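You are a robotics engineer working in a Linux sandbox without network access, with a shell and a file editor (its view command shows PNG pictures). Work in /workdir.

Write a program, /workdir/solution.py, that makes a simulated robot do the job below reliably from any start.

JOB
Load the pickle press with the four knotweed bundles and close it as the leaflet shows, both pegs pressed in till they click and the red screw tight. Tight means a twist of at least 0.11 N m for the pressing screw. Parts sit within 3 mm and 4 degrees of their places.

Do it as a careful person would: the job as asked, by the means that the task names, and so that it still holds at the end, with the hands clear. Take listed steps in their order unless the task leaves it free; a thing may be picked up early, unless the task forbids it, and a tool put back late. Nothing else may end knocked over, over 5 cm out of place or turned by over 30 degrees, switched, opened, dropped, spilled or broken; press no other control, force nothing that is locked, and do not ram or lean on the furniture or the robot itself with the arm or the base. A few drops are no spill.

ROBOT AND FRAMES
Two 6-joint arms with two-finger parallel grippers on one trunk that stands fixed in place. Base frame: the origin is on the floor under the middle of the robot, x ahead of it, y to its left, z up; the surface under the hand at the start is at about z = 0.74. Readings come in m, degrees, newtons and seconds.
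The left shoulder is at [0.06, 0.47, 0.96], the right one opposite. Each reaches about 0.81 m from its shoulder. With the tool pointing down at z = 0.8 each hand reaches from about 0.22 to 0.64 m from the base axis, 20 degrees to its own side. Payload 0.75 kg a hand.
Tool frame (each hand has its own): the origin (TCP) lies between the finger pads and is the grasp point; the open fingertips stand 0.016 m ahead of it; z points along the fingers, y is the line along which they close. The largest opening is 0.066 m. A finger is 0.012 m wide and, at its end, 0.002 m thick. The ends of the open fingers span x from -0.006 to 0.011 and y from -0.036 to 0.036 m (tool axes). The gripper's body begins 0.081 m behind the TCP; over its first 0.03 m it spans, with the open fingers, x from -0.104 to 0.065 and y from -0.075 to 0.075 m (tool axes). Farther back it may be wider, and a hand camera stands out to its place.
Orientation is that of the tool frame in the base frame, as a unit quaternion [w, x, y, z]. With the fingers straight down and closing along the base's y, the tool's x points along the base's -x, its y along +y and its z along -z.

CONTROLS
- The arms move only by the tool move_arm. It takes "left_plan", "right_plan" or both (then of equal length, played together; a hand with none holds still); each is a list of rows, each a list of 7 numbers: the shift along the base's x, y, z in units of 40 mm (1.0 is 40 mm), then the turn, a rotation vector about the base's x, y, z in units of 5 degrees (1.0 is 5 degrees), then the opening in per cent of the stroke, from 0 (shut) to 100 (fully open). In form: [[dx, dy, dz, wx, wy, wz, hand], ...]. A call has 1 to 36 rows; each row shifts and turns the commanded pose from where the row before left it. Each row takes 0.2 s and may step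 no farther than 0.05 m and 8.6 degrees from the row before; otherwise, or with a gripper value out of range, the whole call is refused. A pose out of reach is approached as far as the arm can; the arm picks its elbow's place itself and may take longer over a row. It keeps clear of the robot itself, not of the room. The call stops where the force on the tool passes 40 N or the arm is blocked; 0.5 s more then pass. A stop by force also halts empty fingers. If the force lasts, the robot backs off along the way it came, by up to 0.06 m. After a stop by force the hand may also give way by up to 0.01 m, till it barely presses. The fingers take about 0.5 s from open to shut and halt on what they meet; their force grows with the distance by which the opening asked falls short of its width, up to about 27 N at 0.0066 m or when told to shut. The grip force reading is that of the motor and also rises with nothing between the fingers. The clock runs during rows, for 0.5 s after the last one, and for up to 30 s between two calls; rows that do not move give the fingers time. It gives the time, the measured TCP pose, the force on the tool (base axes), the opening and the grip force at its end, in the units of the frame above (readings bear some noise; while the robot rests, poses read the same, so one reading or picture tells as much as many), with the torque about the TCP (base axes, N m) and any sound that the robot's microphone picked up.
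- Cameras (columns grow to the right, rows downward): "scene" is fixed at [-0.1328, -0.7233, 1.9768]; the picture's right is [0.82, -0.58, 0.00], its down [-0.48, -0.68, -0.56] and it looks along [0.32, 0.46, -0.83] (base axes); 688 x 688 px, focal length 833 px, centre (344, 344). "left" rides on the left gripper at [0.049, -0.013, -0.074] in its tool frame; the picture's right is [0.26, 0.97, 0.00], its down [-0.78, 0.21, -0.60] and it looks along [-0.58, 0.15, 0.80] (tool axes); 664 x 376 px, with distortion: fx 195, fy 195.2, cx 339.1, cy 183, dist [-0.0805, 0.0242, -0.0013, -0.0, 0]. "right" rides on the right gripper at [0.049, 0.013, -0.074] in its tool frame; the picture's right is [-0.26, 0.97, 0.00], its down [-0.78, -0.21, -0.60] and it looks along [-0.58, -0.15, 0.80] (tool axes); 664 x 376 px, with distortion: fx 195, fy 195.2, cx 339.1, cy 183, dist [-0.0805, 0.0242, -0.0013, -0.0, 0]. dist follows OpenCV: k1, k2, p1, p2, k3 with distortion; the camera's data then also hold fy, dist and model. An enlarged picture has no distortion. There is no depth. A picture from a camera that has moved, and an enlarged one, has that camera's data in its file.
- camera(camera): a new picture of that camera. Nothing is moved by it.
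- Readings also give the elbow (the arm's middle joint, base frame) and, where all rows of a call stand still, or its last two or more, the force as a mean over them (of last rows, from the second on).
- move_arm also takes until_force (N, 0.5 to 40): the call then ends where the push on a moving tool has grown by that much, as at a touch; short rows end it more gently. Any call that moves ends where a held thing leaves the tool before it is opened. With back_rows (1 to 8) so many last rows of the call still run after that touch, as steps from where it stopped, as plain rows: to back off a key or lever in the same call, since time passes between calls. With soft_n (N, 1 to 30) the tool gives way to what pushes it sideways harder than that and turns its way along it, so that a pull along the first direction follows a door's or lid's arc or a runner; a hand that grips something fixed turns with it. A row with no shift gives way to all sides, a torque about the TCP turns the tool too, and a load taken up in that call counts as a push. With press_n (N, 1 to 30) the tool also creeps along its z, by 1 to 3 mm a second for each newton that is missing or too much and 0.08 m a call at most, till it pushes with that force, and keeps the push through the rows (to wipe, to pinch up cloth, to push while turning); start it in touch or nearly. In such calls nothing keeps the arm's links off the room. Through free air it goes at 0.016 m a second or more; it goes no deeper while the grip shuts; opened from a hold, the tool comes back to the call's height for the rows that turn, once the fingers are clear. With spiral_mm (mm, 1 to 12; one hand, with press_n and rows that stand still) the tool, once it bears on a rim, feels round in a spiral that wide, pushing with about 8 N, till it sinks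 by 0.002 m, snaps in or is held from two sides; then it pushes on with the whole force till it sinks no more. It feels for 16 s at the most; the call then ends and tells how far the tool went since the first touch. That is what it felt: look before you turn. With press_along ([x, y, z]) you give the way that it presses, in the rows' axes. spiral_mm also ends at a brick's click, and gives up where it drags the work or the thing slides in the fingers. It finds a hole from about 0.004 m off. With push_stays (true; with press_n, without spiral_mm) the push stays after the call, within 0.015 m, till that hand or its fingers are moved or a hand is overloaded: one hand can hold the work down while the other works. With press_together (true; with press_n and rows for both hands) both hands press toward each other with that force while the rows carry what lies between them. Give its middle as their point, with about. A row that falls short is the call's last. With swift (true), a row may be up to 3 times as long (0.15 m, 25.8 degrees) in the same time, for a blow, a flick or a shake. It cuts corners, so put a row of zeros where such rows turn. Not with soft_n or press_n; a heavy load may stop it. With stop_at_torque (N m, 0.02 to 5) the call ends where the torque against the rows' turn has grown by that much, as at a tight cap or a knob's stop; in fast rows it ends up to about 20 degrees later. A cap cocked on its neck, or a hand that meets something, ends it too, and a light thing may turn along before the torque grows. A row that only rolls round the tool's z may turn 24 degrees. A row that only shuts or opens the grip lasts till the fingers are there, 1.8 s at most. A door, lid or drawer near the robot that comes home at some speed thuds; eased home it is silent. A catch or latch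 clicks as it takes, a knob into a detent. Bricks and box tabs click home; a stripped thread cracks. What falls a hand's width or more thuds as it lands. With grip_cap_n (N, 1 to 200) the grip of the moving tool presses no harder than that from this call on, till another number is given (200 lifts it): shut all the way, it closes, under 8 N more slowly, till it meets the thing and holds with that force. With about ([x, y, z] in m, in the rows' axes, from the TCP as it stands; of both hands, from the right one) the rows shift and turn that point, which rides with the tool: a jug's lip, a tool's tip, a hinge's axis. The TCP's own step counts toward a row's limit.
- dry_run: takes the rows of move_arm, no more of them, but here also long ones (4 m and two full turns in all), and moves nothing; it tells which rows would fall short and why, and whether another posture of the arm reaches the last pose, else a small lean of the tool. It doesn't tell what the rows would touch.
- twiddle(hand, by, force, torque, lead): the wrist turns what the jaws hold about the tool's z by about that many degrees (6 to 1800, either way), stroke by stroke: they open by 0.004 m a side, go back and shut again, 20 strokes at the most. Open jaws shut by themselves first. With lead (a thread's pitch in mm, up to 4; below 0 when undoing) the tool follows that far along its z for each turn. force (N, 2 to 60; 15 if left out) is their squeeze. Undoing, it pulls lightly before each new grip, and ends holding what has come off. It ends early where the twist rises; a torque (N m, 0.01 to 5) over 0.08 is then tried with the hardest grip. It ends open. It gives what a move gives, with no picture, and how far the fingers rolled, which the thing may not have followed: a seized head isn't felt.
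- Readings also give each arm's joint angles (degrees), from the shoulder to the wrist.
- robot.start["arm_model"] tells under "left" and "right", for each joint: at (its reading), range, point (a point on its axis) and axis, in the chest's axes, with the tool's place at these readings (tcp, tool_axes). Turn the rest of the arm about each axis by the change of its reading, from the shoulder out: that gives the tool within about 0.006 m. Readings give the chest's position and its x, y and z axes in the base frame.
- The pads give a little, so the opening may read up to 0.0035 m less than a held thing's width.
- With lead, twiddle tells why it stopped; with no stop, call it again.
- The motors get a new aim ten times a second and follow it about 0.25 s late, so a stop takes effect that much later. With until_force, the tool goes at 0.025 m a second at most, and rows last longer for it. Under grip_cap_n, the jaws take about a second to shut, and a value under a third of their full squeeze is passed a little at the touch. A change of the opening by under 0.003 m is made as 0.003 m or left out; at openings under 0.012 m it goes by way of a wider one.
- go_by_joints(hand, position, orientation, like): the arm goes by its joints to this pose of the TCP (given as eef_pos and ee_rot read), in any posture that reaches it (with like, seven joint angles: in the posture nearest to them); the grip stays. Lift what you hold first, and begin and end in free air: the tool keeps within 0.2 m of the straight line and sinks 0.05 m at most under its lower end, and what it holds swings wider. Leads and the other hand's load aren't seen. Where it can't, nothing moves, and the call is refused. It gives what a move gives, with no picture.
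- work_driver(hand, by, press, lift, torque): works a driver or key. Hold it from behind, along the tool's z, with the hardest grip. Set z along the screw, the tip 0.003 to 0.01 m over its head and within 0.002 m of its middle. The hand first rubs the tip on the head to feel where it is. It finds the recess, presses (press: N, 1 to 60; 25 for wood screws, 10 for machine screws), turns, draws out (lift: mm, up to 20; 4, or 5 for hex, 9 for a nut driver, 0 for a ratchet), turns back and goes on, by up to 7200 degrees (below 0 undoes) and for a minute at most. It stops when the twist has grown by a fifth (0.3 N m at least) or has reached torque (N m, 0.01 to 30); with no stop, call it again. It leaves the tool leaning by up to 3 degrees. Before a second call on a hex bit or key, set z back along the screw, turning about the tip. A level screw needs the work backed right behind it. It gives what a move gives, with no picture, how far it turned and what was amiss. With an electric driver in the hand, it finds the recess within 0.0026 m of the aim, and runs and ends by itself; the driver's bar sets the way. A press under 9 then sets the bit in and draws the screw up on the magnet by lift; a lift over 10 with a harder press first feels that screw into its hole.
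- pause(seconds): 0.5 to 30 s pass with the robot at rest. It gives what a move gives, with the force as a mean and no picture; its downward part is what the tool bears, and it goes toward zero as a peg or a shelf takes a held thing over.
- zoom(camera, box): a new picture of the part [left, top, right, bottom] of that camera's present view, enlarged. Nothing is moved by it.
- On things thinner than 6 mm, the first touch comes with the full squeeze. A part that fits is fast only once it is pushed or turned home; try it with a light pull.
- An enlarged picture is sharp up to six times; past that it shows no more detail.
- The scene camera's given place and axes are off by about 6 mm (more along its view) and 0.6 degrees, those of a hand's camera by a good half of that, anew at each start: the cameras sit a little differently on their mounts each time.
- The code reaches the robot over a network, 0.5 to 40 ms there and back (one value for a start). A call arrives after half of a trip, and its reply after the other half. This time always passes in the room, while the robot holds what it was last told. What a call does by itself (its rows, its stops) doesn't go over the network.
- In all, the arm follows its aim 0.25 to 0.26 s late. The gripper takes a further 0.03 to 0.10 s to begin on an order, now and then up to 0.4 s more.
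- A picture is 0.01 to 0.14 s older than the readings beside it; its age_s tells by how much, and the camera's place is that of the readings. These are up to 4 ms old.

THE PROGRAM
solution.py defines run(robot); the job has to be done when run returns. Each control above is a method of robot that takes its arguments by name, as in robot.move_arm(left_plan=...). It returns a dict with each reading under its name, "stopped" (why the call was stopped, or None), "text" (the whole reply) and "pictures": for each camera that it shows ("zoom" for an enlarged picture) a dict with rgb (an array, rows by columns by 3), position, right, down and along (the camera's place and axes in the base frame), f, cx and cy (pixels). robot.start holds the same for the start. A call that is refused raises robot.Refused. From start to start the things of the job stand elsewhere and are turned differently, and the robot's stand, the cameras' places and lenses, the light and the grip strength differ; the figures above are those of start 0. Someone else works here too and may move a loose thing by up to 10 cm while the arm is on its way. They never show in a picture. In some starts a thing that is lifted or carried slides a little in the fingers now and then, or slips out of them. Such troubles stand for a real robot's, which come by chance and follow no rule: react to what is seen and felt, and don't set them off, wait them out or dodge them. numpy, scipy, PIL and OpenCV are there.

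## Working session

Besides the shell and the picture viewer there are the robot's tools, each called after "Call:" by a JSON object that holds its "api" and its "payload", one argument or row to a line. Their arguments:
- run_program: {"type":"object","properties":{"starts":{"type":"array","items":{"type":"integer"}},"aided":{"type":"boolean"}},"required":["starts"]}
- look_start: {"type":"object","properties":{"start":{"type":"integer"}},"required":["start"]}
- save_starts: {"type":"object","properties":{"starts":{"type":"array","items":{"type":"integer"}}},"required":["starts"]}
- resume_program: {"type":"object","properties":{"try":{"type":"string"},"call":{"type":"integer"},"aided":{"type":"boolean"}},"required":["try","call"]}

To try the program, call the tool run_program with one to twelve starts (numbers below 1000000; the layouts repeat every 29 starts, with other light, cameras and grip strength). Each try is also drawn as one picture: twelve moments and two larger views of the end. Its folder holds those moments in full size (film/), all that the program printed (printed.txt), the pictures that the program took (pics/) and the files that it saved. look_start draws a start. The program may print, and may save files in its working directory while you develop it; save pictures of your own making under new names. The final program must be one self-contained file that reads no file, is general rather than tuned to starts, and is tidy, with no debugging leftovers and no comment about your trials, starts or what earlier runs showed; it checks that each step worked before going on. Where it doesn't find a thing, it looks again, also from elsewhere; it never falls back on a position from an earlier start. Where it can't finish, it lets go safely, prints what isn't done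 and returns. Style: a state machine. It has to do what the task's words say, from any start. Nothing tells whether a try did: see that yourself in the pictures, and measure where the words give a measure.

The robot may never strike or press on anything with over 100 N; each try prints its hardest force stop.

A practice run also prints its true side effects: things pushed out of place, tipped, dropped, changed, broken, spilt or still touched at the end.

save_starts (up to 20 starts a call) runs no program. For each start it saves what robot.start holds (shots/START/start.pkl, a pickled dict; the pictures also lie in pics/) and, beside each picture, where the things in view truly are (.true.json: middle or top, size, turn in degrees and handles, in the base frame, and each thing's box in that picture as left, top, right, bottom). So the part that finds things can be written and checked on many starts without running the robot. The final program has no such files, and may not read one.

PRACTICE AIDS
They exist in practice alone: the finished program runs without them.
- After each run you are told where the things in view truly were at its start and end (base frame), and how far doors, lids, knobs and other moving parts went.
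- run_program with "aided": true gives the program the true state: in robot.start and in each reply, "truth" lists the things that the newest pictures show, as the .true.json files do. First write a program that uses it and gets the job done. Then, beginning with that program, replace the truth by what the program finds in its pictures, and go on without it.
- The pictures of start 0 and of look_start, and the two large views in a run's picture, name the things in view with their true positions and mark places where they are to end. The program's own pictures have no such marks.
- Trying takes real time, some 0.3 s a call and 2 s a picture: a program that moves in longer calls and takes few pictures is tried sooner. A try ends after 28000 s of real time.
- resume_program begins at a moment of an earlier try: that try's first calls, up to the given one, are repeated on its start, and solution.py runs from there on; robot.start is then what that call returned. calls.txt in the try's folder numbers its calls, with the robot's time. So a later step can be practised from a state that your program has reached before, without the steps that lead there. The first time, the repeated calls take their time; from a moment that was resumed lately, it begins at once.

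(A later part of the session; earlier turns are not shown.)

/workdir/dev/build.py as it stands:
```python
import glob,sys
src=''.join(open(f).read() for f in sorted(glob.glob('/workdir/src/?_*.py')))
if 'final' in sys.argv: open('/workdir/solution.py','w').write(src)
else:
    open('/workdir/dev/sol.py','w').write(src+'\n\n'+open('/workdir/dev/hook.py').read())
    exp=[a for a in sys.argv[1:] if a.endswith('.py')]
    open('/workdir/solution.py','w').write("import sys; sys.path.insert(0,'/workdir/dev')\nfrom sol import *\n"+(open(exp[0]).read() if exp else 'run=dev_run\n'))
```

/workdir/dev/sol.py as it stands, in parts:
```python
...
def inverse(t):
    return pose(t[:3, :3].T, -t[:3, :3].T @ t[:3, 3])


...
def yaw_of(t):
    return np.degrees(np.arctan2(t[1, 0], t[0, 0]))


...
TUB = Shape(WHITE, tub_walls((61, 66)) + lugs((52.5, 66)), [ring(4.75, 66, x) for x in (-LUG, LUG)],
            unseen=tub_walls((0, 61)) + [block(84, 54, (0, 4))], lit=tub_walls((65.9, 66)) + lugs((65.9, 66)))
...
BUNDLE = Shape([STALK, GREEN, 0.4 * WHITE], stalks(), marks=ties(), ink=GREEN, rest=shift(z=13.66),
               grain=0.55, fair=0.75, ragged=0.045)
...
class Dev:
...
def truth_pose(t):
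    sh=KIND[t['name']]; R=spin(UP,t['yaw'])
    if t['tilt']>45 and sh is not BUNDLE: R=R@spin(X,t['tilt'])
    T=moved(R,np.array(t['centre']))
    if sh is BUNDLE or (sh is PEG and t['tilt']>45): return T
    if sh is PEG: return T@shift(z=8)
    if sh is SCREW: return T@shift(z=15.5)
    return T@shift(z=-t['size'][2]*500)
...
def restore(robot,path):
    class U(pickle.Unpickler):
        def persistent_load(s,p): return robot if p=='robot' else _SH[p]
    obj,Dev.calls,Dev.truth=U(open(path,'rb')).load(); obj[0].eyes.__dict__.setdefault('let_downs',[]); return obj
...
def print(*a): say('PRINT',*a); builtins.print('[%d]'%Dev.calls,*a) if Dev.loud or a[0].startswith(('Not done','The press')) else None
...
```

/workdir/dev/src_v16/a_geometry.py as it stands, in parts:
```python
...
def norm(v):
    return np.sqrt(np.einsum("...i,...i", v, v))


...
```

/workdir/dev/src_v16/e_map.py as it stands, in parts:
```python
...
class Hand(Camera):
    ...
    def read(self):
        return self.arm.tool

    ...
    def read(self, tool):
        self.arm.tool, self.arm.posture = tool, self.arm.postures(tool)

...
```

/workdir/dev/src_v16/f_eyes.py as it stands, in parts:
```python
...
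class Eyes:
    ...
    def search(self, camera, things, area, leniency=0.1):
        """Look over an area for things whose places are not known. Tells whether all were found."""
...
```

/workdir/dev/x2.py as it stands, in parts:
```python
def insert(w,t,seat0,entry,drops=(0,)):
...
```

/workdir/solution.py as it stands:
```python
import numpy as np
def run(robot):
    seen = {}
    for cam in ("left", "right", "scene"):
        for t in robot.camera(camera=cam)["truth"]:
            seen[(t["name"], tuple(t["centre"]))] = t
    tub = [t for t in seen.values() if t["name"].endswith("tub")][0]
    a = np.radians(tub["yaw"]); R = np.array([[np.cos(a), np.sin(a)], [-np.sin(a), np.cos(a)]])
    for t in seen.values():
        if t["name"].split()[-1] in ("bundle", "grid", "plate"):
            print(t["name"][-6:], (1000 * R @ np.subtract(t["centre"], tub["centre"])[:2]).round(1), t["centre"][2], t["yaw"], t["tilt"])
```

```bash
cd /workdir; cp dev/final_v9.py solution.py; cat dev/sum.sh dev/rev.py; grep -E "SITS|REVIEW|FINAL|ALL|STATE" runs/089_start172/dev.txt | cut -c1-260 | head -50; sed -n 109,158p dev/hook.py; ls -d runs/08[4-9]_* | wc -l
```

```text
#!/bin/bash
# usage: sum.sh 056 [width]
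for d in /workdir/runs/$1_start*; do echo "== ${d##*/}"; grep -E 'PRINT|STOP|CRASH' $d/dev.txt | grep -v 'torque grew\|loaded and closed' | sed 's/PRINT Trying to [^:]*://; s/; the commanded pose.*//; s/STOP stopped in//' | cut -c1-${2:-110}; grep FINAL $d/dev.txt | grep -o '[GB]([^)]*)' | tr '\n' ' '; echo; done
import re,glob,sys,numpy as np
rows=[];fin=[]
for f in sorted(glob.glob('runs/0[567]*/dev.txt')):
    L=[l for l in open(f) if 'REVIEW' in l and 'bundle' in l and 'TRUE' in l]
    R=[]
    for l in L:
        m=re.search(r'\[(\d+) (\d+)\] REVIEW (\w+) bundle \[(.*?)\] yaw (\S+) tilt \S+ TRUE \[(.*?)\] yaw (\S+)',l)
        if not m: continue
        e=np.array(m[4].split(),float);t=np.array(m[6].split(),float)
        if np.linalg.norm(e-t)>8: continue
        R.append((int(m[2]),m[3]=='True',e,t,f))
    times=[r[0] for r in R]
    for r in R:
        (fin if sum(abs(t-r[0])<=1 for t in times)>=4 else rows).append(r)
for name,S in (('single',rows),('final',fin)):
    d=np.array([r[2]-r[3] for r in S]); t=np.array([r[3] for r in S])
    print(name,len(S),'err sd',d.std(0).round(2),'p95',np.percentile(abs(d),95,axis=0).round(1),'max',abs(d).max(0).round(1))
    ok=np.array([r[1] for r in S])
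    seat=np.where(abs(t[:,0])>40,60,23)*np.sign(t[:,0])
    off=np.c_[t[:,0]-seat,t[:,1]]
    print('  accepted true off sd',off[ok].std(0).round(2),'n>2.5',(np.linalg.norm(off[ok],axis=1)>2.5).sum(),'n>3',(np.linalg.norm(off[ok],axis=1)>3).sum(),'of',ok.sum())
    if name=='final':
        for r,o in zip(S,off):
            if r[1] and np.linalg.norm(o)>2.6: print('   ',r[4],r[0],r[2],r[3])
        g={}
        for r in S: g.setdefault((r[4],r[0]//3),[]).append(r[2]-r[3])
        m=np.array([np.mean(v,0) for v in g.values() if len(v)==4]); print('  common-mode sd',m.std(0).round(2),len(m), 'max',abs(m).max(0).round(1))
[2 2] STATE SURVEY t 0 cpu 1
[45 13] STATE TUB t 195 cpu 33
[73 100] STATE GRID t 278 cpu 45
[142 179] REVIEW True grid [ 0.4 -1.8  4.1] yaw 0.1 tilt 0.2 TRUE [ 0.1 -1.   4. ] yaw 0 tilt 0
[142 179] ALL G(0.1 -1.0 4 y0 t0)
[142 179] STATE BUNDLES t 387 cpu 59
[206 263] REVIEW False bundle [63.7  0.1 21.7] yaw 0.7 tilt 6.8 TRUE [63.1  0.3 22. ] yaw 1 tilt 0
[206 263] ALL G(0.1 -1.0 4 y0 t0) B(63.1 0.3 22 y1 t0)
[206 263] STATE BUNDLES t 571 cpu 88
[213 278] REVIEW False bundle [62.6 -0.1 21.7] yaw 0.4 tilt 0.1 TRUE [63.1  0.3 22. ] yaw 1 tilt 0
[213 278] ALL G(0.1 -1.0 4 y0 t0) B(63.1 0.3 22 y1 t0)
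[261 335] REVIEW True bundle [60.6  0.6 21.7] yaw 0.9 tilt 0.2 TRUE [60.1  0.1 22. ] yaw 1 tilt 0
[261 335] ALL G(0.1 -2.0 4 y0 t0) B(60.1 0.1 22 y1 t0)
[261 335] STATE BUNDLES t 742 cpu 116
[336 423] REVIEW False bundle [-59.2  -1.8  21.8] yaw 0.6 tilt 0.3 TRUE [-60.   -2.1  22. ] yaw 1 tilt 0
[336 423] ALL G(0.1 -2.0 4 y0 t0) B(60.1 0.1 22 y1 t0) B(-60.0 -2.1 22 y1 t0)
[336 423] STATE BUNDLES t 914 cpu 143
[342 437] REVIEW True bundle [-59.9  -1.   21.7] yaw 0.7 tilt 0.1 TRUE [-60.   -2.1  22. ] yaw 1 tilt 0
[342 437] ALL G(0.1 -2.0 4 y0 t0) B(60.1 0.1 22 y1 t0) B(-60.0 -2.1 22 y1 t0)
[342 437] STATE BUNDLES t 938 cpu 147
[387 497] REVIEW True bundle [23.4  0.6 21.7] yaw 0.7 tilt 0.2 TRUE [24.   1.3 22. ] yaw 2 tilt 0
[387 497] ALL G(0.1 -2.0 4 y0 t0) B(60.1 0.1 22 y1 t0) B(-60.0 -2.1 22 y1 t0) B(24.0 1.3 22 y2 t0)
[387 497] STATE BUNDLES t 1023 cpu 160
[439 563] REVIEW True bundle [-23.   -0.5  21.6] yaw 0.9 tilt 0.1 TRUE [-23.   -1.2  22. ] yaw 2 tilt 0
[439 563] ALL G(0.1 -2.0 4 y0 t0) B(60.1 0.1 22 y1 t0) B(-60.0 -2.1 22 y1 t0) B(24.0 1.3 22 y2 t0) B(-23.0 -1.2 22 y2 t0)
[439 563] STATE BUNDLES t 1097 cpu 171
[439 563] STATE PLATE t 1097 cpu 171
[444 578] REVIEW True bundle [-23.   -0.3  21.7] yaw 1.1 tilt 0.1 TRUE [-23.   -1.2  22. ] yaw 2 tilt 0
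[444 578] ALL G(0.1 -2.0 4 y0 t0) B(60.1 0.1 22 y1 t0) B(-60.0 -2.1 22 y1 t0) B(24.0 1.3 22 y2 t0) B(-23.0 -1.2 22 y2 t0)
[446 578] REVIEW True bundle [60.7  0.3 21.7] yaw 0.9 tilt 0.2 TRUE [60.1  0.1 22. ] yaw 1 tilt 0
[446 578] ALL G(0.1 -2.0 4 y0 t0) B(60.1 0.1 22 y1 t0) B(-60.0 -2.1 22 y1 t0) B(24.0 1.3 22 y2 t0) B(-23.0 -1.2 22 y2 t0)
[448 578] REVIEW True bundle [-59.8  -1.   21.7] yaw 0.7 tilt 0.0 TRUE [-60.   -2.1  22. ] yaw 1 tilt 0
[448 578] ALL G(0.1 -2.0 4 y0 t0) B(60.1 0.1 22 y1 t0) B(-60.0 -2.1 22 y1 t0) B(24.0 1.3 22 y2 t0) B(-23.0 -1.2 22 y2 t0)
[450 578] REVIEW True bundle [23.5  1.4 21.7] yaw 1.7 tilt 0.4 TRUE [24.   1.3 22. ] yaw 2 tilt 0
[450 578] ALL G(0.1 -2.0 4 y0 t0) B(60.1 0.1 22 y1 t0) B(-60.0 -2.1 22 y1 t0) B(24.0 1.3 22 y2 t0) B(-23.0 -1.2 22 y2 t0)
[485 637] STATE PLATE t 1187 cpu 186
[489 642] REVIEW False bundle [-22.9  -0.2  21.7] yaw 1.1 tilt 0.1 TRUE [-23.   -1.2  22. ] yaw 2 tilt 0
[489 642] ALL G(0.1 -2.0 4 y0 t0) B(60.1 0.1 22 y1 t0) B(-60.0 -2.1 22 y1 t0) B(24.0 1.3 22 y2 t0) B(-23.0 -1.2 22 y2 t0)
[491 642] REVIEW True bundle [60.8  0.3 21.7] yaw 0.8 tilt 0.1 TRUE [60.1  0.1 22. ] yaw 1 tilt 0
[491 642] ALL G(0.1 -2.0 4 y0 t0) B(60.1 0.1 22 y1 t0) B(-60.0 -2.1 22 y1 t0) B(24.0 1.3 22 y2 t0) B(-23.0 -1.2 22 y2 t0)
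[493 642] REVIEW True bundle [-59.8  -0.9  21.7] yaw 0.7 tilt 0.1 TRUE [-60.   -2.1  22. ] yaw 1 tilt 0
[493 642] ALL G(0.1 -2.0 4 y0 t0) B(60.1 0.1 22 y1 t0) B(-60.0 -2.1 22 y1 t0) B(24.0 1.3 22 y2 t0) B(-23.0 -1.2 22 y2 t0)
[495 642] REVIEW True bundle [23.7  1.5 21.7] yaw 1.8 tilt 0.3 TRUE [24.   1.3 22. ] yaw 2 tilt 0
[495 642] ALL G(0.1 -2.0 4 y0 t0) B(60.1 0.1 22 y1 t0) B(-60.0 -2.1 22 y1 t0) B(24.0 1.3 22 y2 t0) B(-23.0 -1.2 22 y2 t0)
[508 665] STATE BUNDLES t 1223 cpu 191
[513 673] REVIEW False bundle [-22.5  -0.2  21.7] yaw 1.7 tilt 0.3 TRUE [-23.   -1.2  22. ] yaw 2 tilt 0
[513 673] ALL G(0.1 -2.0 4 y0 t0) B(60.1 0.1 22 y1 t0) B(-60.0 -2.1 22 y1 t0) B(24.0 1.3 22 y2 t0) B(-23.0 -1.2 22 y2 t0)
[546 716] REVIEW True bundle [-23.4   1.1  21.7] yaw -0.3 tilt 0.2 TRUE [-24.1   0.7  22. ] yaw 0 tilt 0
[546 716] ALL G(0.1 -2.0 4 y0 t0) B(60.1 0.1 22 y1 t0) B(-61.0 -2.2 22 y2 t0) B(23.0 1.2 22 y2 t0) B(-24.1 0.7 22 y0 t0)
[546 716] STATE BUNDLES t 1307 cpu 207
wrap_method(Eyes,'pinpoint',_pp)

def _obs(self,r,cam,t,**k):
    if Dev.lastfit is None: return
    f=Dev.absorbed if r else Dev.lastfit
    if f is not Dev.lastfit: say('  refit %s match %.2f surp %.1f'%(t.name,f.match,f.surprise),(f.twist*np.r_[[1000]*3,[57.3]*3]).round(1),versus(t.shape,f.pose))
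    if not r: say('  UNSEEN',cam.name,t.name)
    if Dev.keep: snap(f.view,[(t.shape,Dev.lastexp,(0,200,255)),(t.shape,f.pose,(0,0,255))],cam.name+'_'+t.name+('' if r else '_BAD'))
    if not r or f is not Dev.lastfit or f.match<t.shape.fair-.05:
        dump(cam.name+'_'+t.name,f.view,t.shape,tool=t.carrier.pose if isinstance(t.carrier,Hand) else None)
wrap_method(Eyes,'observe',_obs)
def true_rel(job,t):
    """truth of the nearest such thing in the true tub's frame"""
    if not Dev.truth.get(TUB) or not Dev.truth.get(t.shape): return ''
    tub=truth_pose(Dev.truth[TUB][0]); tub=tub if tub[:3,0]@job.tub.pose[:3,0]>0 else tub@spin(UP,180)
    me=job.in_tub(t); c=min(Dev.truth[t.shape],key=lambda x:norm((inverse(tub)@truth_pose(x))[:3,3]-me[:3,3])); T=inverse(tub)@truth_pose(c)
    return 'TRUE %s yaw %.0f tilt %s'%((T[:3,3]*1000).round(1),(yaw_of(T)+90)%180-90,c['tilt'])
wrap_method(PressJob,'sight',lambda s,r,h,*a: say('SIGHT',h.load.name,rel(s.tub,h.load),true_rel(s,h.load)))
wrap_method(PressJob,'post_watcher',lambda s,r,h,t: say('WATCHER',r and r.name))
wrap_method(PressJob,'efforts',lambda s,r,sites: say('EFFORTS',r[0].round(1),r.min().round(1),sites[r.argmin()][:2,3].round(3),yaw_of(sites[r.argmin()]).round(),'now',sites[0][:2,3].round(3),yaw_of(sites[0]).round(),len(r)))
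wrap_method(PressJob,'stand_in_hole',lambda s,r,t,*a: say('STANDS',r,t.name,rel(s.tub,t),true_rel(s,t)))
wrap_method(PressJob,'push_till_click',lambda s,r,*a: say('CLICK',r))
wrap_method(Arm,'push',lambda s,r,at,f: say('push',f[-1].round(),'F',s.reply[s.side+'_ft_force'],'off',((s.tool[:3,3]-at[:3,3])*1000).round(1),'z %.1f'%(s.tool[2,3]*1000)))
wrap_method(Arm,'twist',lambda s,r,*a: say('TWIST',r,s.posture.round(),'M',s.reply[s.side+'_moment'],'F',s.reply[s.side+'_ft_force']))
wrap_method(Arm,'feel',lambda s,r,*a: say('FEEL',s.trouble))
wrap_method(Worker,'lower',lambda s,r,*a,**k: say('lowered %.1f'%r))
wrap_method(PressJob,'lay',lambda s,r,h,w,g: say('LAID',(g[:3,3]*1000).round(1),'grasp',(h.grasp.tool[:3,3]*1000).round(1)))
wrap_method(Planner,'direct',lambda s,r,*a: say('direct %.1f'%r.cost))
wrap_method(Planner,'relay',lambda s,r,*a: say('relay %.1f'%r.cost))
wrap_method(PressJob,'sits',lambda s,r,t,*a: say('REVIEW',r,t.name,rel(s.tub,t),true_rel(s,t)))
def all_true(job):
    if not Dev.truth.get(TUB) or not job.tub.known: return ''
    tub=truth_pose(Dev.truth[TUB][0]); tub=tub if tub[:3,0]@job.tub.pose[:3,0]>0 else tub@spin(UP,180); out=[]
    for sh,n in ((GRID,'G'),(BUNDLE,'B'),(PLATE,'P'),(LID,'L'),(PEG,'p'),(SCREW,'S')):
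        for c in Dev.truth.get(sh,[]):
            T=inverse(tub)@truth_pose(c); p=T[:3,3]*1000
            if abs(p[0])<110 and abs(p[1])<55: out.append('%s(%.1f %.1f %.0f y%.0f t%s)'%(n,*p,(yaw_of(T)+90)%180-90,c['tilt']))
    return ' '.join(out)
wrap_method(PressJob,'sits',lambda s,r,t,*a: say('ALL',all_true(s)))
import builtins,traceback
def print(*a): say('PRINT',*a); builtins.print('[%d]'%Dev.calls,*a) if Dev.loud or a[0].startswith(('Not done','The press')) else None
Dev.loud=False; Dev.lastfit=None
def _logged(job,state,f):
    def g():
        say('STATE',state.name,'t %.0f cpu %.0f'%(time.time()-Dev.t0,time.process_time()))
        hs=job.handlers; job.handlers=None; checkpoint((job,state),state.name); job.handlers=hs
        if state is Dev.until: raise SystemExit
        return f()
    return g
Dev.until=None; PressJob.PATIENCE=9
40
```

```bash
cd /workdir; cat > dev/rev2.py <<'E'
import re,glob,sys,numpy as np
def Bs(l): return [np.array(m,float) for m in re.findall(r'B\((\S+) (\S+) (\S+) y(\S+) ',l)]
def off(b):
    x=min((-60,-23,23,60),key=lambda x:abs(x-b[0])); return x,np.array([b[0]-x,b[1]])
rows=[]
for f in sorted(glob.glob('runs/07[6-9]*/dev.txt')+glob.glob('runs/08*/dev.txt')):
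    L=open(f).read().split('\n')
    fin=[l for l in L if 'FINAL' in l]
    if not fin or len(Bs(fin[0]))<4 or 'S(' not in fin[0]: continue
    rev=[i for i,l in enumerate(L) if 'REVIEW True bundle' in l][-4:]
    if len(rev)<4: continue
    pl=[i for i,l in enumerate(L) if 'REVIEW True plate' in l]
    if not pl: continue
    at={off(b)[0]:off(b)[1] for b in Bs(L[rev[-1]+1])}
    ap={off(b)[0]:off(b)[1] for b in Bs(L[pl[-1]+1])}
    en={off(b)[0]:off(b)[1] for b in Bs(fin[0])}
    be={}
    for i in rev:
        e=np.array(re.search(r'bundle \[(.*?)\]',L[i])[1].split(),float); be[off(e)[0]]=off(e)[1]
    if not(len(at)==len(en)==len(be)==len(ap)==4): continue
    rows.append((f,np.array([[d[x] for x in (-60,-23,23,60)] for d in (be,at,ap,en)])))
A=np.array([r[1] for r in rows]); print(len(A))
np.set_printoptions(precision=2,suppress=True,linewidth=150)
for i,n in enumerate(('believed','true@review','true@plate','true@end')):
    print(n,'mean x',A[:,i,:,0].mean(0),'sd x',A[:,i,:,0].std(0),'sd y',A[:,i,:,1].std(0),'worst pct',np.percentile(np.linalg.norm(A[:,i],axis=-1).max(1),[50,75,90,100]))
for n,d in (('meas err',A[:,0]-A[:,1]),('meas err vs mean truth',A[:,0]-A[:,1:].mean(1)),('plate drift',A[:,2]-A[:,1]),('late drift',A[:,3]-A[:,2]),('all drift',A[:,3]-A[:,1])):
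    print(n,'mean x',d[...,0].mean(0),'sd',d.std((0,1)),'common',d.mean(1).std(0),'own',(d-d.mean(1,keepdims=True)).std((0,1)),'max',abs(d).max((0,1)))
for f,a in rows:
    if np.linalg.norm(a[3],axis=-1).max()>2.55:
        j=np.linalg.norm(a[3],axis=-1).argmax(); print(f,(-60,-23,23,60)[j],a[:,j].round(1).tolist())
E
python3 dev/rev2.py
```

```text
49
believed mean x [-0.21 -0.42 -0.26  0.08] sd x [0.97 0.66 0.66 0.86] sd y [0.67 0.67 0.51 0.77] worst pct [1.46 1.7  1.96 2.33]
true@review mean x [-0.39 -0.36 -0.34  0.1 ] sd x [0.98 0.69 0.76 1.07] sd y [0.92 0.66 0.66 0.94] worst pct [1.58 2.02 2.25 3.  ]
true@plate mean x [-0.34 -0.36 -0.22  0.12] sd x [1.06 0.87 0.87 1.08] sd y [1.22 1.11 1.01 1.17] worst pct [1.6  2.16 2.45 6.85]
true@end mean x [-0.46 -0.47 -0.24  0.04] sd x [1.24 0.81 0.88 1.2 ] sd y [1.36 1.18 1.04 1.09] worst pct [2.06 2.3  2.77 6.13]
meas err mean x [ 0.18 -0.07  0.08 -0.02] sd [0.53 0.51] common [0.44 0.34] own [0.3  0.38] max [1.4 1.5]
meas err vs mean truth mean x [ 0.19 -0.03  0.01 -0.  ] sd [0.51 0.69] common [0.38 0.61] own [0.34 0.31] max [2.47 4.47]
plate drift mean x [0.05 0.   0.12 0.01] sd [0.58 0.83] common [0.41 0.76] own [0.42 0.33] max [3.4 6. ]
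late drift mean x [-0.13 -0.12 -0.02 -0.08] sd [0.7  0.74] common [0.58 0.56] own [0.38 0.49] max [2.1 2.2]
all drift mean x [-0.08 -0.12  0.1  -0.07] sd [0.72 1.09] common [0.52 0.97] own [0.5 0.5] max [3.4 5.7]
runs/076_start127/dev.txt 60 [[1.9, -1.1], [2.3, -0.8], [2.3, -0.8], [2.4, -0.9]]
runs/079_start126/dev.txt 23 [[-1.1, -0.0], [-0.9, 0.1], [2.5, -5.1], [2.5, -5.6]]
runs/079_start128/dev.txt -60 [[-0.9, 0.7], [-2.0, 1.0], [-1.0, 1.0], [-2.0, 2.0]]
runs/079_start137/dev.txt -60 [[-2.0, 0.8], [-2.0, 0.2], [-2.0, 0.2], [-2.8, 0.9]]
runs/079_start139/dev.txt -60 [[-1.2, 2.0], [-1.0, 1.9], [-1.0, 1.9], [-2.0, 1.9]]
runs/087_start162/dev.txt -60 [[-1.3, -0.5], [-1.0, -1.1], [-1.6, -1.9], [-1.9, -2.3]]
runs/087_start185/dev.txt -60 [[-1.8, -0.6], [-2.0, -1.0], [-3.0, 0.2], [-3.4, -0.4]]
runs/089_start186/dev.txt 60 [[0.4, -2.3], [-0.6, -2.8], [0.4, -2.5], [0.1, -2.6]]
```

```bash
cd /workdir; python3 dev/build.py >/dev/null; cp dev/final_v9.py solution.py; cat > dev/u34.py <<'E'
import sys,glob,re; sys.path.insert(0,'/workdir/dev')
from sol import *
P=builtins.print
np.set_printoptions(precision=1,suppress=True,linewidth=170)
stages=['PLATE','LID','PEGS','SCREW','TIGHTEN','CLEAR']
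R=[]
for d in sorted(glob.glob('runs/08[4-9]_*')):
    S=[]
    for st in stages:
        fs=sorted(glob.glob(d+'/ck_%s_*'%st),key=lambda f:int(f.split('_')[-1][:-4]))
        if not fs: break
        try: restore(None,fs[-1] if st=='PLATE' else fs[0])
        except Exception as e: break
        T=Dev.truth
        if not T.get(TUB): break
        tub=truth_pose(T[TUB][0]); B=np.array([(inverse(tub)@truth_pose(b))[:2,3]*1000 for b in T[BUNDLE]])
        B=B[np.argsort(B[:,0])]
        if len(B)!=4: break
        S.append((tub,B-[[-60,0],[-23,0],[23,0],[60,0]]))
    if len(S)<6: continue
    mv=[np.r_[(inverse(a[0])@b[0])[:2,3]*1000,yaw_of(inverse(a[0])@b[0])] for a,b in zip(S,S[1:])]
    dr=[(b[1]-a[1]) for a,b in zip(S,S[1:])]
    R.append((mv,dr))
    P(d[5:],' | '.join('%3.0f %3.0f %3.0f d%4.1f %4.1f'%(*m,*x.mean(0)) for m,x in zip(mv,dr)))
mv=np.array([r[0] for r in R]); dr=np.array([r[1] for r in R])
np.set_printoptions(precision=2)
for i,st in enumerate(stages[:-1]): P(st,'move rms',np.sqrt((mv[:,i]**2).mean(0)),'drift rms',np.sqrt((dr[:,i]**2).mean((0,1))))
E
python3 dev/u34.py
```

```text
087_start161   0   0   0 d 0.1 -0.2 |   1  -5   0 d-0.1  0.2 |  -2  -1   0 d 1.0  0.3 |   0   0   1 d-0.1 -0.6 |   1  -4  -1 d-0.9  0.5
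087_start162  -1   1   0 d 0.1 -1.2 |   2   1  -5 d-0.5  0.8 |  -1   2   1 d 0.5 -0.0 |   0   0   0 d 0.0  0.0 |   2  -5  -1 d 0.2 -0.7
087_start163   0   0  -0 d 0.0  0.0 |  -1  -3  -1 d 0.3 -0.2 |   0  -2   0 d-0.5  0.5 |  -1  -0   0 d 0.8 -0.2 |  -2   2  -3 d 0.2  0.3
087_start164   0   0  -0 d-0.2 -0.0 |  -0   2   3 d 0.2 -0.8 |  -1   1   0 d-0.7  0.0 |   0   0   0 d 0.0  0.0 |  -3  -4  -2 d 1.0  0.2
087_start165   0   0   0 d 0.0  0.0 |   1   8   0 d-0.0 -0.5 |   2   2   1 d-0.5 -0.2 |   0   0  -0 d 0.0  0.0 |  -2  -1  -1 d 0.5 -0.8
087_start166   3  -2   1 d-0.0 -0.3 |   0   4   0 d 0.0 -0.3 |  -2  -1  -1 d-0.0  1.0 |   0   0  -0 d-0.2 -0.3 |  -2  -1  -0 d 0.3 -0.5
087_start167  -3   1   0 d 0.2  0.5 |   6  -9   0 d-0.3  0.2 |   4   1  -1 d-1.0 -0.0 |   0   0  -0 d 0.0  0.0 |  -0   6  -3 d-0.3 -0.3
087_start168   0   0   0 d-0.2 -0.0 |  -3 -11  -1 d 0.7  0.0 |  -1  -2  -0 d-0.3  0.7 |   0   0   1 d 0.3  0.0 |   2   3  -3 d 0.3 -0.8
087_start170   0   0   0 d 0.0  0.0 |   5 -10  -3 d-0.0  0.9 |   2  -2   0 d-0.7  0.4 |   0   0   0 d 0.0  0.0 |   3  -3   1 d 0.7  0.2
087_start171   0   0  -0 d 0.0  0.0 |  -1  -6   1 d 1.0  0.3 |  -1  -0   0 d 0.0 -0.5 |   0   0   0 d 0.0 -0.2 |  -7   3   0 d-1.8  1.2
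087_start185   0   0   1 d-0.3 -1.0 |  12  -7   4 d 0.0  0.4 |  -1  -1   1 d-0.4  0.8 |   0   0   0 d 0.0  0.2 |   0   2  -1 d 0.4 -1.0
088_start162   0   0  -0 d 0.0  0.0 |   0   0  -0 d-0.0  0.5 |   1   1  -0 d-0.5 -0.8 |   0   0  -0 d-0.0  0.2 |   0   0  -0 d 0.0 -0.5
088_start166   0   0   0 d-0.2  0.0 |  -2   5   1 d 0.5 -0.2 |  -3   1  -2 d-0.5 -0.3 |   0   0  -0 d 0.0  0.0 |  -1  -1  -0 d-0.0  0.0
088_start169   0   0  -0 d-0.0  0.2 |  -5   5   4 d 0.0  0.6 |  -1   1  -0 d-0.0 -0.5 |  -1   0  -0 d 0.7 -0.3 |   1  -0  -1 d-0.7  0.0
088_start174   0   0  -0 d 0.0  0.0 |  -0   3  -2 d-0.5 -0.5 |   1   1   1 d 0.5  0.3 |   0   0   0 d 0.0  0.0 |  -2  -0  -1 d 0.0 -0.5
088_start176   0   0  -0 d 0.0  0.0 |   2   8  -0 d-0.5 -0.5 |   1   1  -0 d-0.0  0.7 |  -0   1  -1 d-0.2 -0.5 |  -1  -1  -1 d 0.8  0.1
088_start178   0   0   0 d 0.0  0.0 |  -1   8   2 d 1.0 -0.5 |   2   2  -0 d-1.0  0.0 |   0   4   1 d 0.8  0.2 |  -1   2   0 d-0.7  0.3
088_start185   0   0   0 d 0.0  0.0 |   1  -3  -1 d 0.0  0.3 |   1  -1  -1 d 0.0  0.0 |  -0   1  -0 d 0.0 -0.7 |   1   2  -1 d-0.0  1.3
089_start172   0   0  -0 d-0.0  0.2 |   0  11   2 d 0.0 -1.5 |   3   1   1 d-0.0  0.7 |   0   1  -1 d-0.7 -0.8 |  -1  -0  -0 d 0.7  0.5
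089_start173   0   0  -0 d 0.2  0.1 |   2   3   1 d-0.3 -0.5 |   0   0  -1 d-0.0  0.6 |   0   0  -0 d 0.1 -0.2 |   0   0  -0 d 0.3 -0.1
089_start175   0   0   0 d 1.0 -0.0 |  -5   6   4 d-0.0 -0.3 |  -2   0  -0 d 0.0  0.0 |   1  -1  -0 d-0.9  1.1 |  -0  -1  -1 d 0.2 -0.8
089_start177   0   0   0 d 0.0  0.0 |   1  -7   0 d 0.6  0.5 |  -1  -1   1 d 0.2  0.1 |   0   0  -0 d-0.4 -0.4 |   0   0  -1 d-0.6  0.1
089_start179  -1  -1   0 d-0.0  0.7 |   0   0   0 d 0.0 -0.2 |   1   0  -1 d 0.8 -0.4 |   1   0   0 d-0.7 -0.1 |  -0   1  -1 d 0.7  0.6
089_start180  -2  -2   0 d 1.0 -0.4 |   0  -6   0 d 0.3  1.2 |   0  -6   2 d-0.5 -0.7 |   0   0   0 d 0.0  0.0 |   0  -1   0 d 0.2  0.3
089_start181   0  -1   0 d-0.5 -0.0 |   0  -8   1 d-0.0  1.0 |  -1  -1  -1 d-0.0 -0.3 |   0   0   0 d 0.3 -0.2 |  -1   2   0 d 0.5 -0.5
089_start182   0   0   0 d-0.2 -0.0 |   0  -3  -2 d 0.8 -0.2 |   1   0   0 d-0.7 -0.0 |  -1  -0   0 d 0.7  0.0 |  -1  -0  -1 d-0.0  0.3
089_start183   0   0   0 d 0.0  0.0 |   0   1   3 d-0.0  0.5 |  -2   1  -0 d 0.5 -0.3 |   0   0  -0 d 0.0  0.0 |  -2  -3  -0 d-0.2  0.5
089_start184   0   0  -0 d 0.0  0.0 |   4   9   1 d 0.3 -0.5 |   2   1  -0 d-0.3  0.5 |   0   0  -0 d 0.0  0.0 |   4  -1  -0 d-0.7 -0.6
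089_start186   1   0   0 d-1.0 -0.3 |  -1  -1   0 d 0.1 -0.5 |  -0   1   1 d 1.0  0.0 |   1   0  -0 d-1.1  0.2 |   2  -2  -3 d 0.4  0.4
PLATE move rms [0.89 0.58 0.26] drift rms [0.43 0.46]
LID move rms [3.18 6.24 2.07] drift rms [0.52 0.75]
PEGS move rms [1.65 1.69 0.85] drift rms [0.64 0.66]
SCREW move rms [0.44 0.84 0.42] drift rms [0.53 0.5 ]
TIGHTEN move rms [2.09 2.29 1.35] drift rms [0.72 0.72]
```

```bash
cd /workdir; for r in 089_start172 089_start179 087_start168 089_start181; do echo == $r; sed -n '/STATE LID/,/STATE PEGS/p' runs/$r/dev.txt | grep -B7 -A12 FEEL | grep -vE "measure|refit|inhand" | cut -c1-330; done; grep -n "^LID\b\|^LID =" -A8 src/b_shapes.py; grep -n "^TUB" -A8 src/b_shapes.py
```

```text
== 089_start172
[635 840] SIGHT lid [ 0.4  0.1 76.9] yaw 0.2 tilt 0.2 TRUE [-0.1  1.  77.5] yaw 1 tilt 0
[636 842] line right [354.3  72.2 832.1] lag [-0.4  0.  -0.3] F [-0.1, 0.8, 1.5] w 37.5
[637 858] KEY the right tool went since the first touch [-0.0019, -0.0117, -0.001]
[638 859] FEEL None
[640 859] SIGHT lid [ -0.7 -12.5  59.9] yaw 1.0 tilt 0.6 TRUE [-1.  -0.  60.5] yaw 0 tilt 0
[641 860] grip right 56.0 -> 56.4 0.1
[642 863] line right [353.6  38.4 861. ] lag [-0.2  0.3  4. ] F [5.1, 7.0, -2.4] w 56.4
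[644 863] STATE PEGS t 1451 cpu 233
== 089_start179
[617 825] SIGHT lid [ 0.8  0.8 75.4] yaw -0.1 tilt 0.4 TRUE [ 2.9  2.2 75.5] yaw -1 tilt 0
[618 828] line right [359.2  85.2 835.2] lag [ 0.7 -1.3 -1.4] F [0.4, 0.5, 0.2] w 37.4
[619 836] KEY the right tool went since the first touch [0.0005, -0.0048, -0.0061]
[622 837] SIGHT lid [-1.3 -0.9 59. ] yaw 0.1 tilt 0.2 TRUE [ 0.   0.  60.5] yaw 0 tilt 0
[623 838] grip right 56.0 -> 56.4 0.0
[624 841] line right [340.3  73.1 862.9] lag [ 2.4 -0.4  3.8] F [1.9, 6.4, -2.1] w 56.4
[626 841] STATE PEGS t 1266 cpu 188
== 087_start168
[546 756] SIGHT lid [ 0.6 -0.1 76.2] yaw 0.2 tilt 0.4 TRUE [ 0.   0.  75.5] yaw 0 tilt 1
[547 759] line right [399.1  54.7 839.2] lag [-0.4  0.1 -1.7] F [0.6, 0.5, 1.1] w 37.4
[548 777] KEY the right tool went since the first touch [-0.0012, -0.0013, -0.0042]
[549 777] FEEL None
[551 777] SIGHT lid [ 1.3 -2.3 63.2] yaw -1.1 tilt 0.1 TRUE [-0.1  1.  63.5] yaw 0 tilt 0
[553 777] SIGHT lid [ 1.5 -2.4 63.3] yaw -1.2 tilt 0.1 TRUE [-0.1  1.  63.5] yaw 0 tilt 0
[554 780] line right [401.   54.4 854.5] lag [-1.  -0.   6.9] F [1.9, 2.5, -5.3] w 37.4
--
[568 798] SIGHT lid [-0.2  0.3 75.1] yaw -0.2 tilt 0.0 TRUE [-1.1  0.9 74.5] yaw 0 tilt 0
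[569 801] line right [399.   53.7 832.5] lag [0.2 0.7 1.7] F [-1.1, -1.4, 1.4] w 37.4
[571 818] FEEL None
[573 818] SIGHT lid [ -2.4 -10.8  59.7] yaw -0.2 tilt 0.6 TRUE [ 0.1 -1.  60.5] yaw 0 tilt 0
[574 819] grip right 56.0 -> 56.4 0.0
[575 821] line right [394.   20.8 861.7] lag [0.  0.4 3.5] F [4.6, 6.9, -2.3] w 56.4
[577 821] STATE PEGS t 1501 cpu 204
== 089_start181
[525 698] SIGHT lid [-0.2 -0.5 75.8] yaw -0.3 tilt 0.1 TRUE [ 1.1 -2.  75.5] yaw 0 tilt 0
[526 701] line right [403.9  80.7 831.5] lag [-0.2 -0.3 -0.3] F [1.2, 0.9, 0.7] w 37.3
[527 718] KEY the right tool went since the first touch [-0.0015, -0.0096, -0.0013]
[528 719] FEEL None
[530 719] SIGHT lid [-0.2  9.2 60.6] yaw 0.7 tilt 0.1 TRUE [ 1.   0.  59.5] yaw 0 tilt 0
[531 720] grip right 56.0 -> 56.3 0.0
[532 722] line right [402.1  41.6 855.5] lag [0.2 0.7 4.7] F [5.7, 5.9, -2.4] w 56.3
[534 722] STATE PEGS t 1246 cpu 194
138:LID = Shape(GREEN, [block(84, 54, (5.5, 10)), block(108, 16, (5.5, 10)), rod(19, (10, 26))],
139-            [ring(5.1, 10, x) for x in (-LUG, LUG)] + [ring(8.2, 26)])
140-LID_SEAT = shift(z=60.5)
141-LIDDED_TUB = Shape(GREEN, [apply(LID_SEAT, piece) for piece in LID.solids],
142-                   [apply(LID_SEAT, hole) for hole in LID.holes], unseen=[block(84, 54, (0, 66))] + lugs((52.5, 66)))
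143-BUNDLE = Shape([STALK, GREEN, 0.4 * WHITE], stalks(), marks=ties(), ink=GREEN, rest=shift(z=13.66),
144-               grain=0.55, fair=0.75, ragged=0.045)
145-PEG = Shape([WHITE, GREEN, -0.4 * WHITE],
146-            [bevelled_rod(10.05, (-7.5, 7.5), 0.6), bevelled_rod(4.45, (-23.3, -6), 1.1)],
131:TUB = Shape(WHITE, tub_walls((61, 66)) + lugs((52.5, 66)), [ring(4.75, 66, x) for x in (-LUG, LUG)],
132-            unseen=tub_walls((0, 61)) + [block(84, 54, (0, 4))], lit=tub_walls((65.9, 66)) + lugs((65.9, 66)))
133-GRID = Shape(WHITE, [block(78, 48, (0, 4)), block(6, 20, (4, 26))], marks=slots(),
134-             unseen=[block((40, 43), 45, (4, 12)), block((-43, -40), 45, (4, 12))],
135-             lit=[block(78, 48, (3.9, 4)), block(6, 20, (4, 26))])
136-PLATE = Shape(WHITE, [block(78, 48, (0, 4.5)), rod(14, (4.5, 21))], marks=knob_top(),
137-              lit=[block(78, 48, (4.4, 4.5)), rod(14, (4.5, 21))])
138-LID = Shape(GREEN, [block(84, 54, (5.5, 10)), block(108, 16, (5.5, 10)), rod(19, (10, 26))],
139-            [ring(5.1, 10, x) for x in (-LUG, LUG)] + [ring(8.2, 26)])
```

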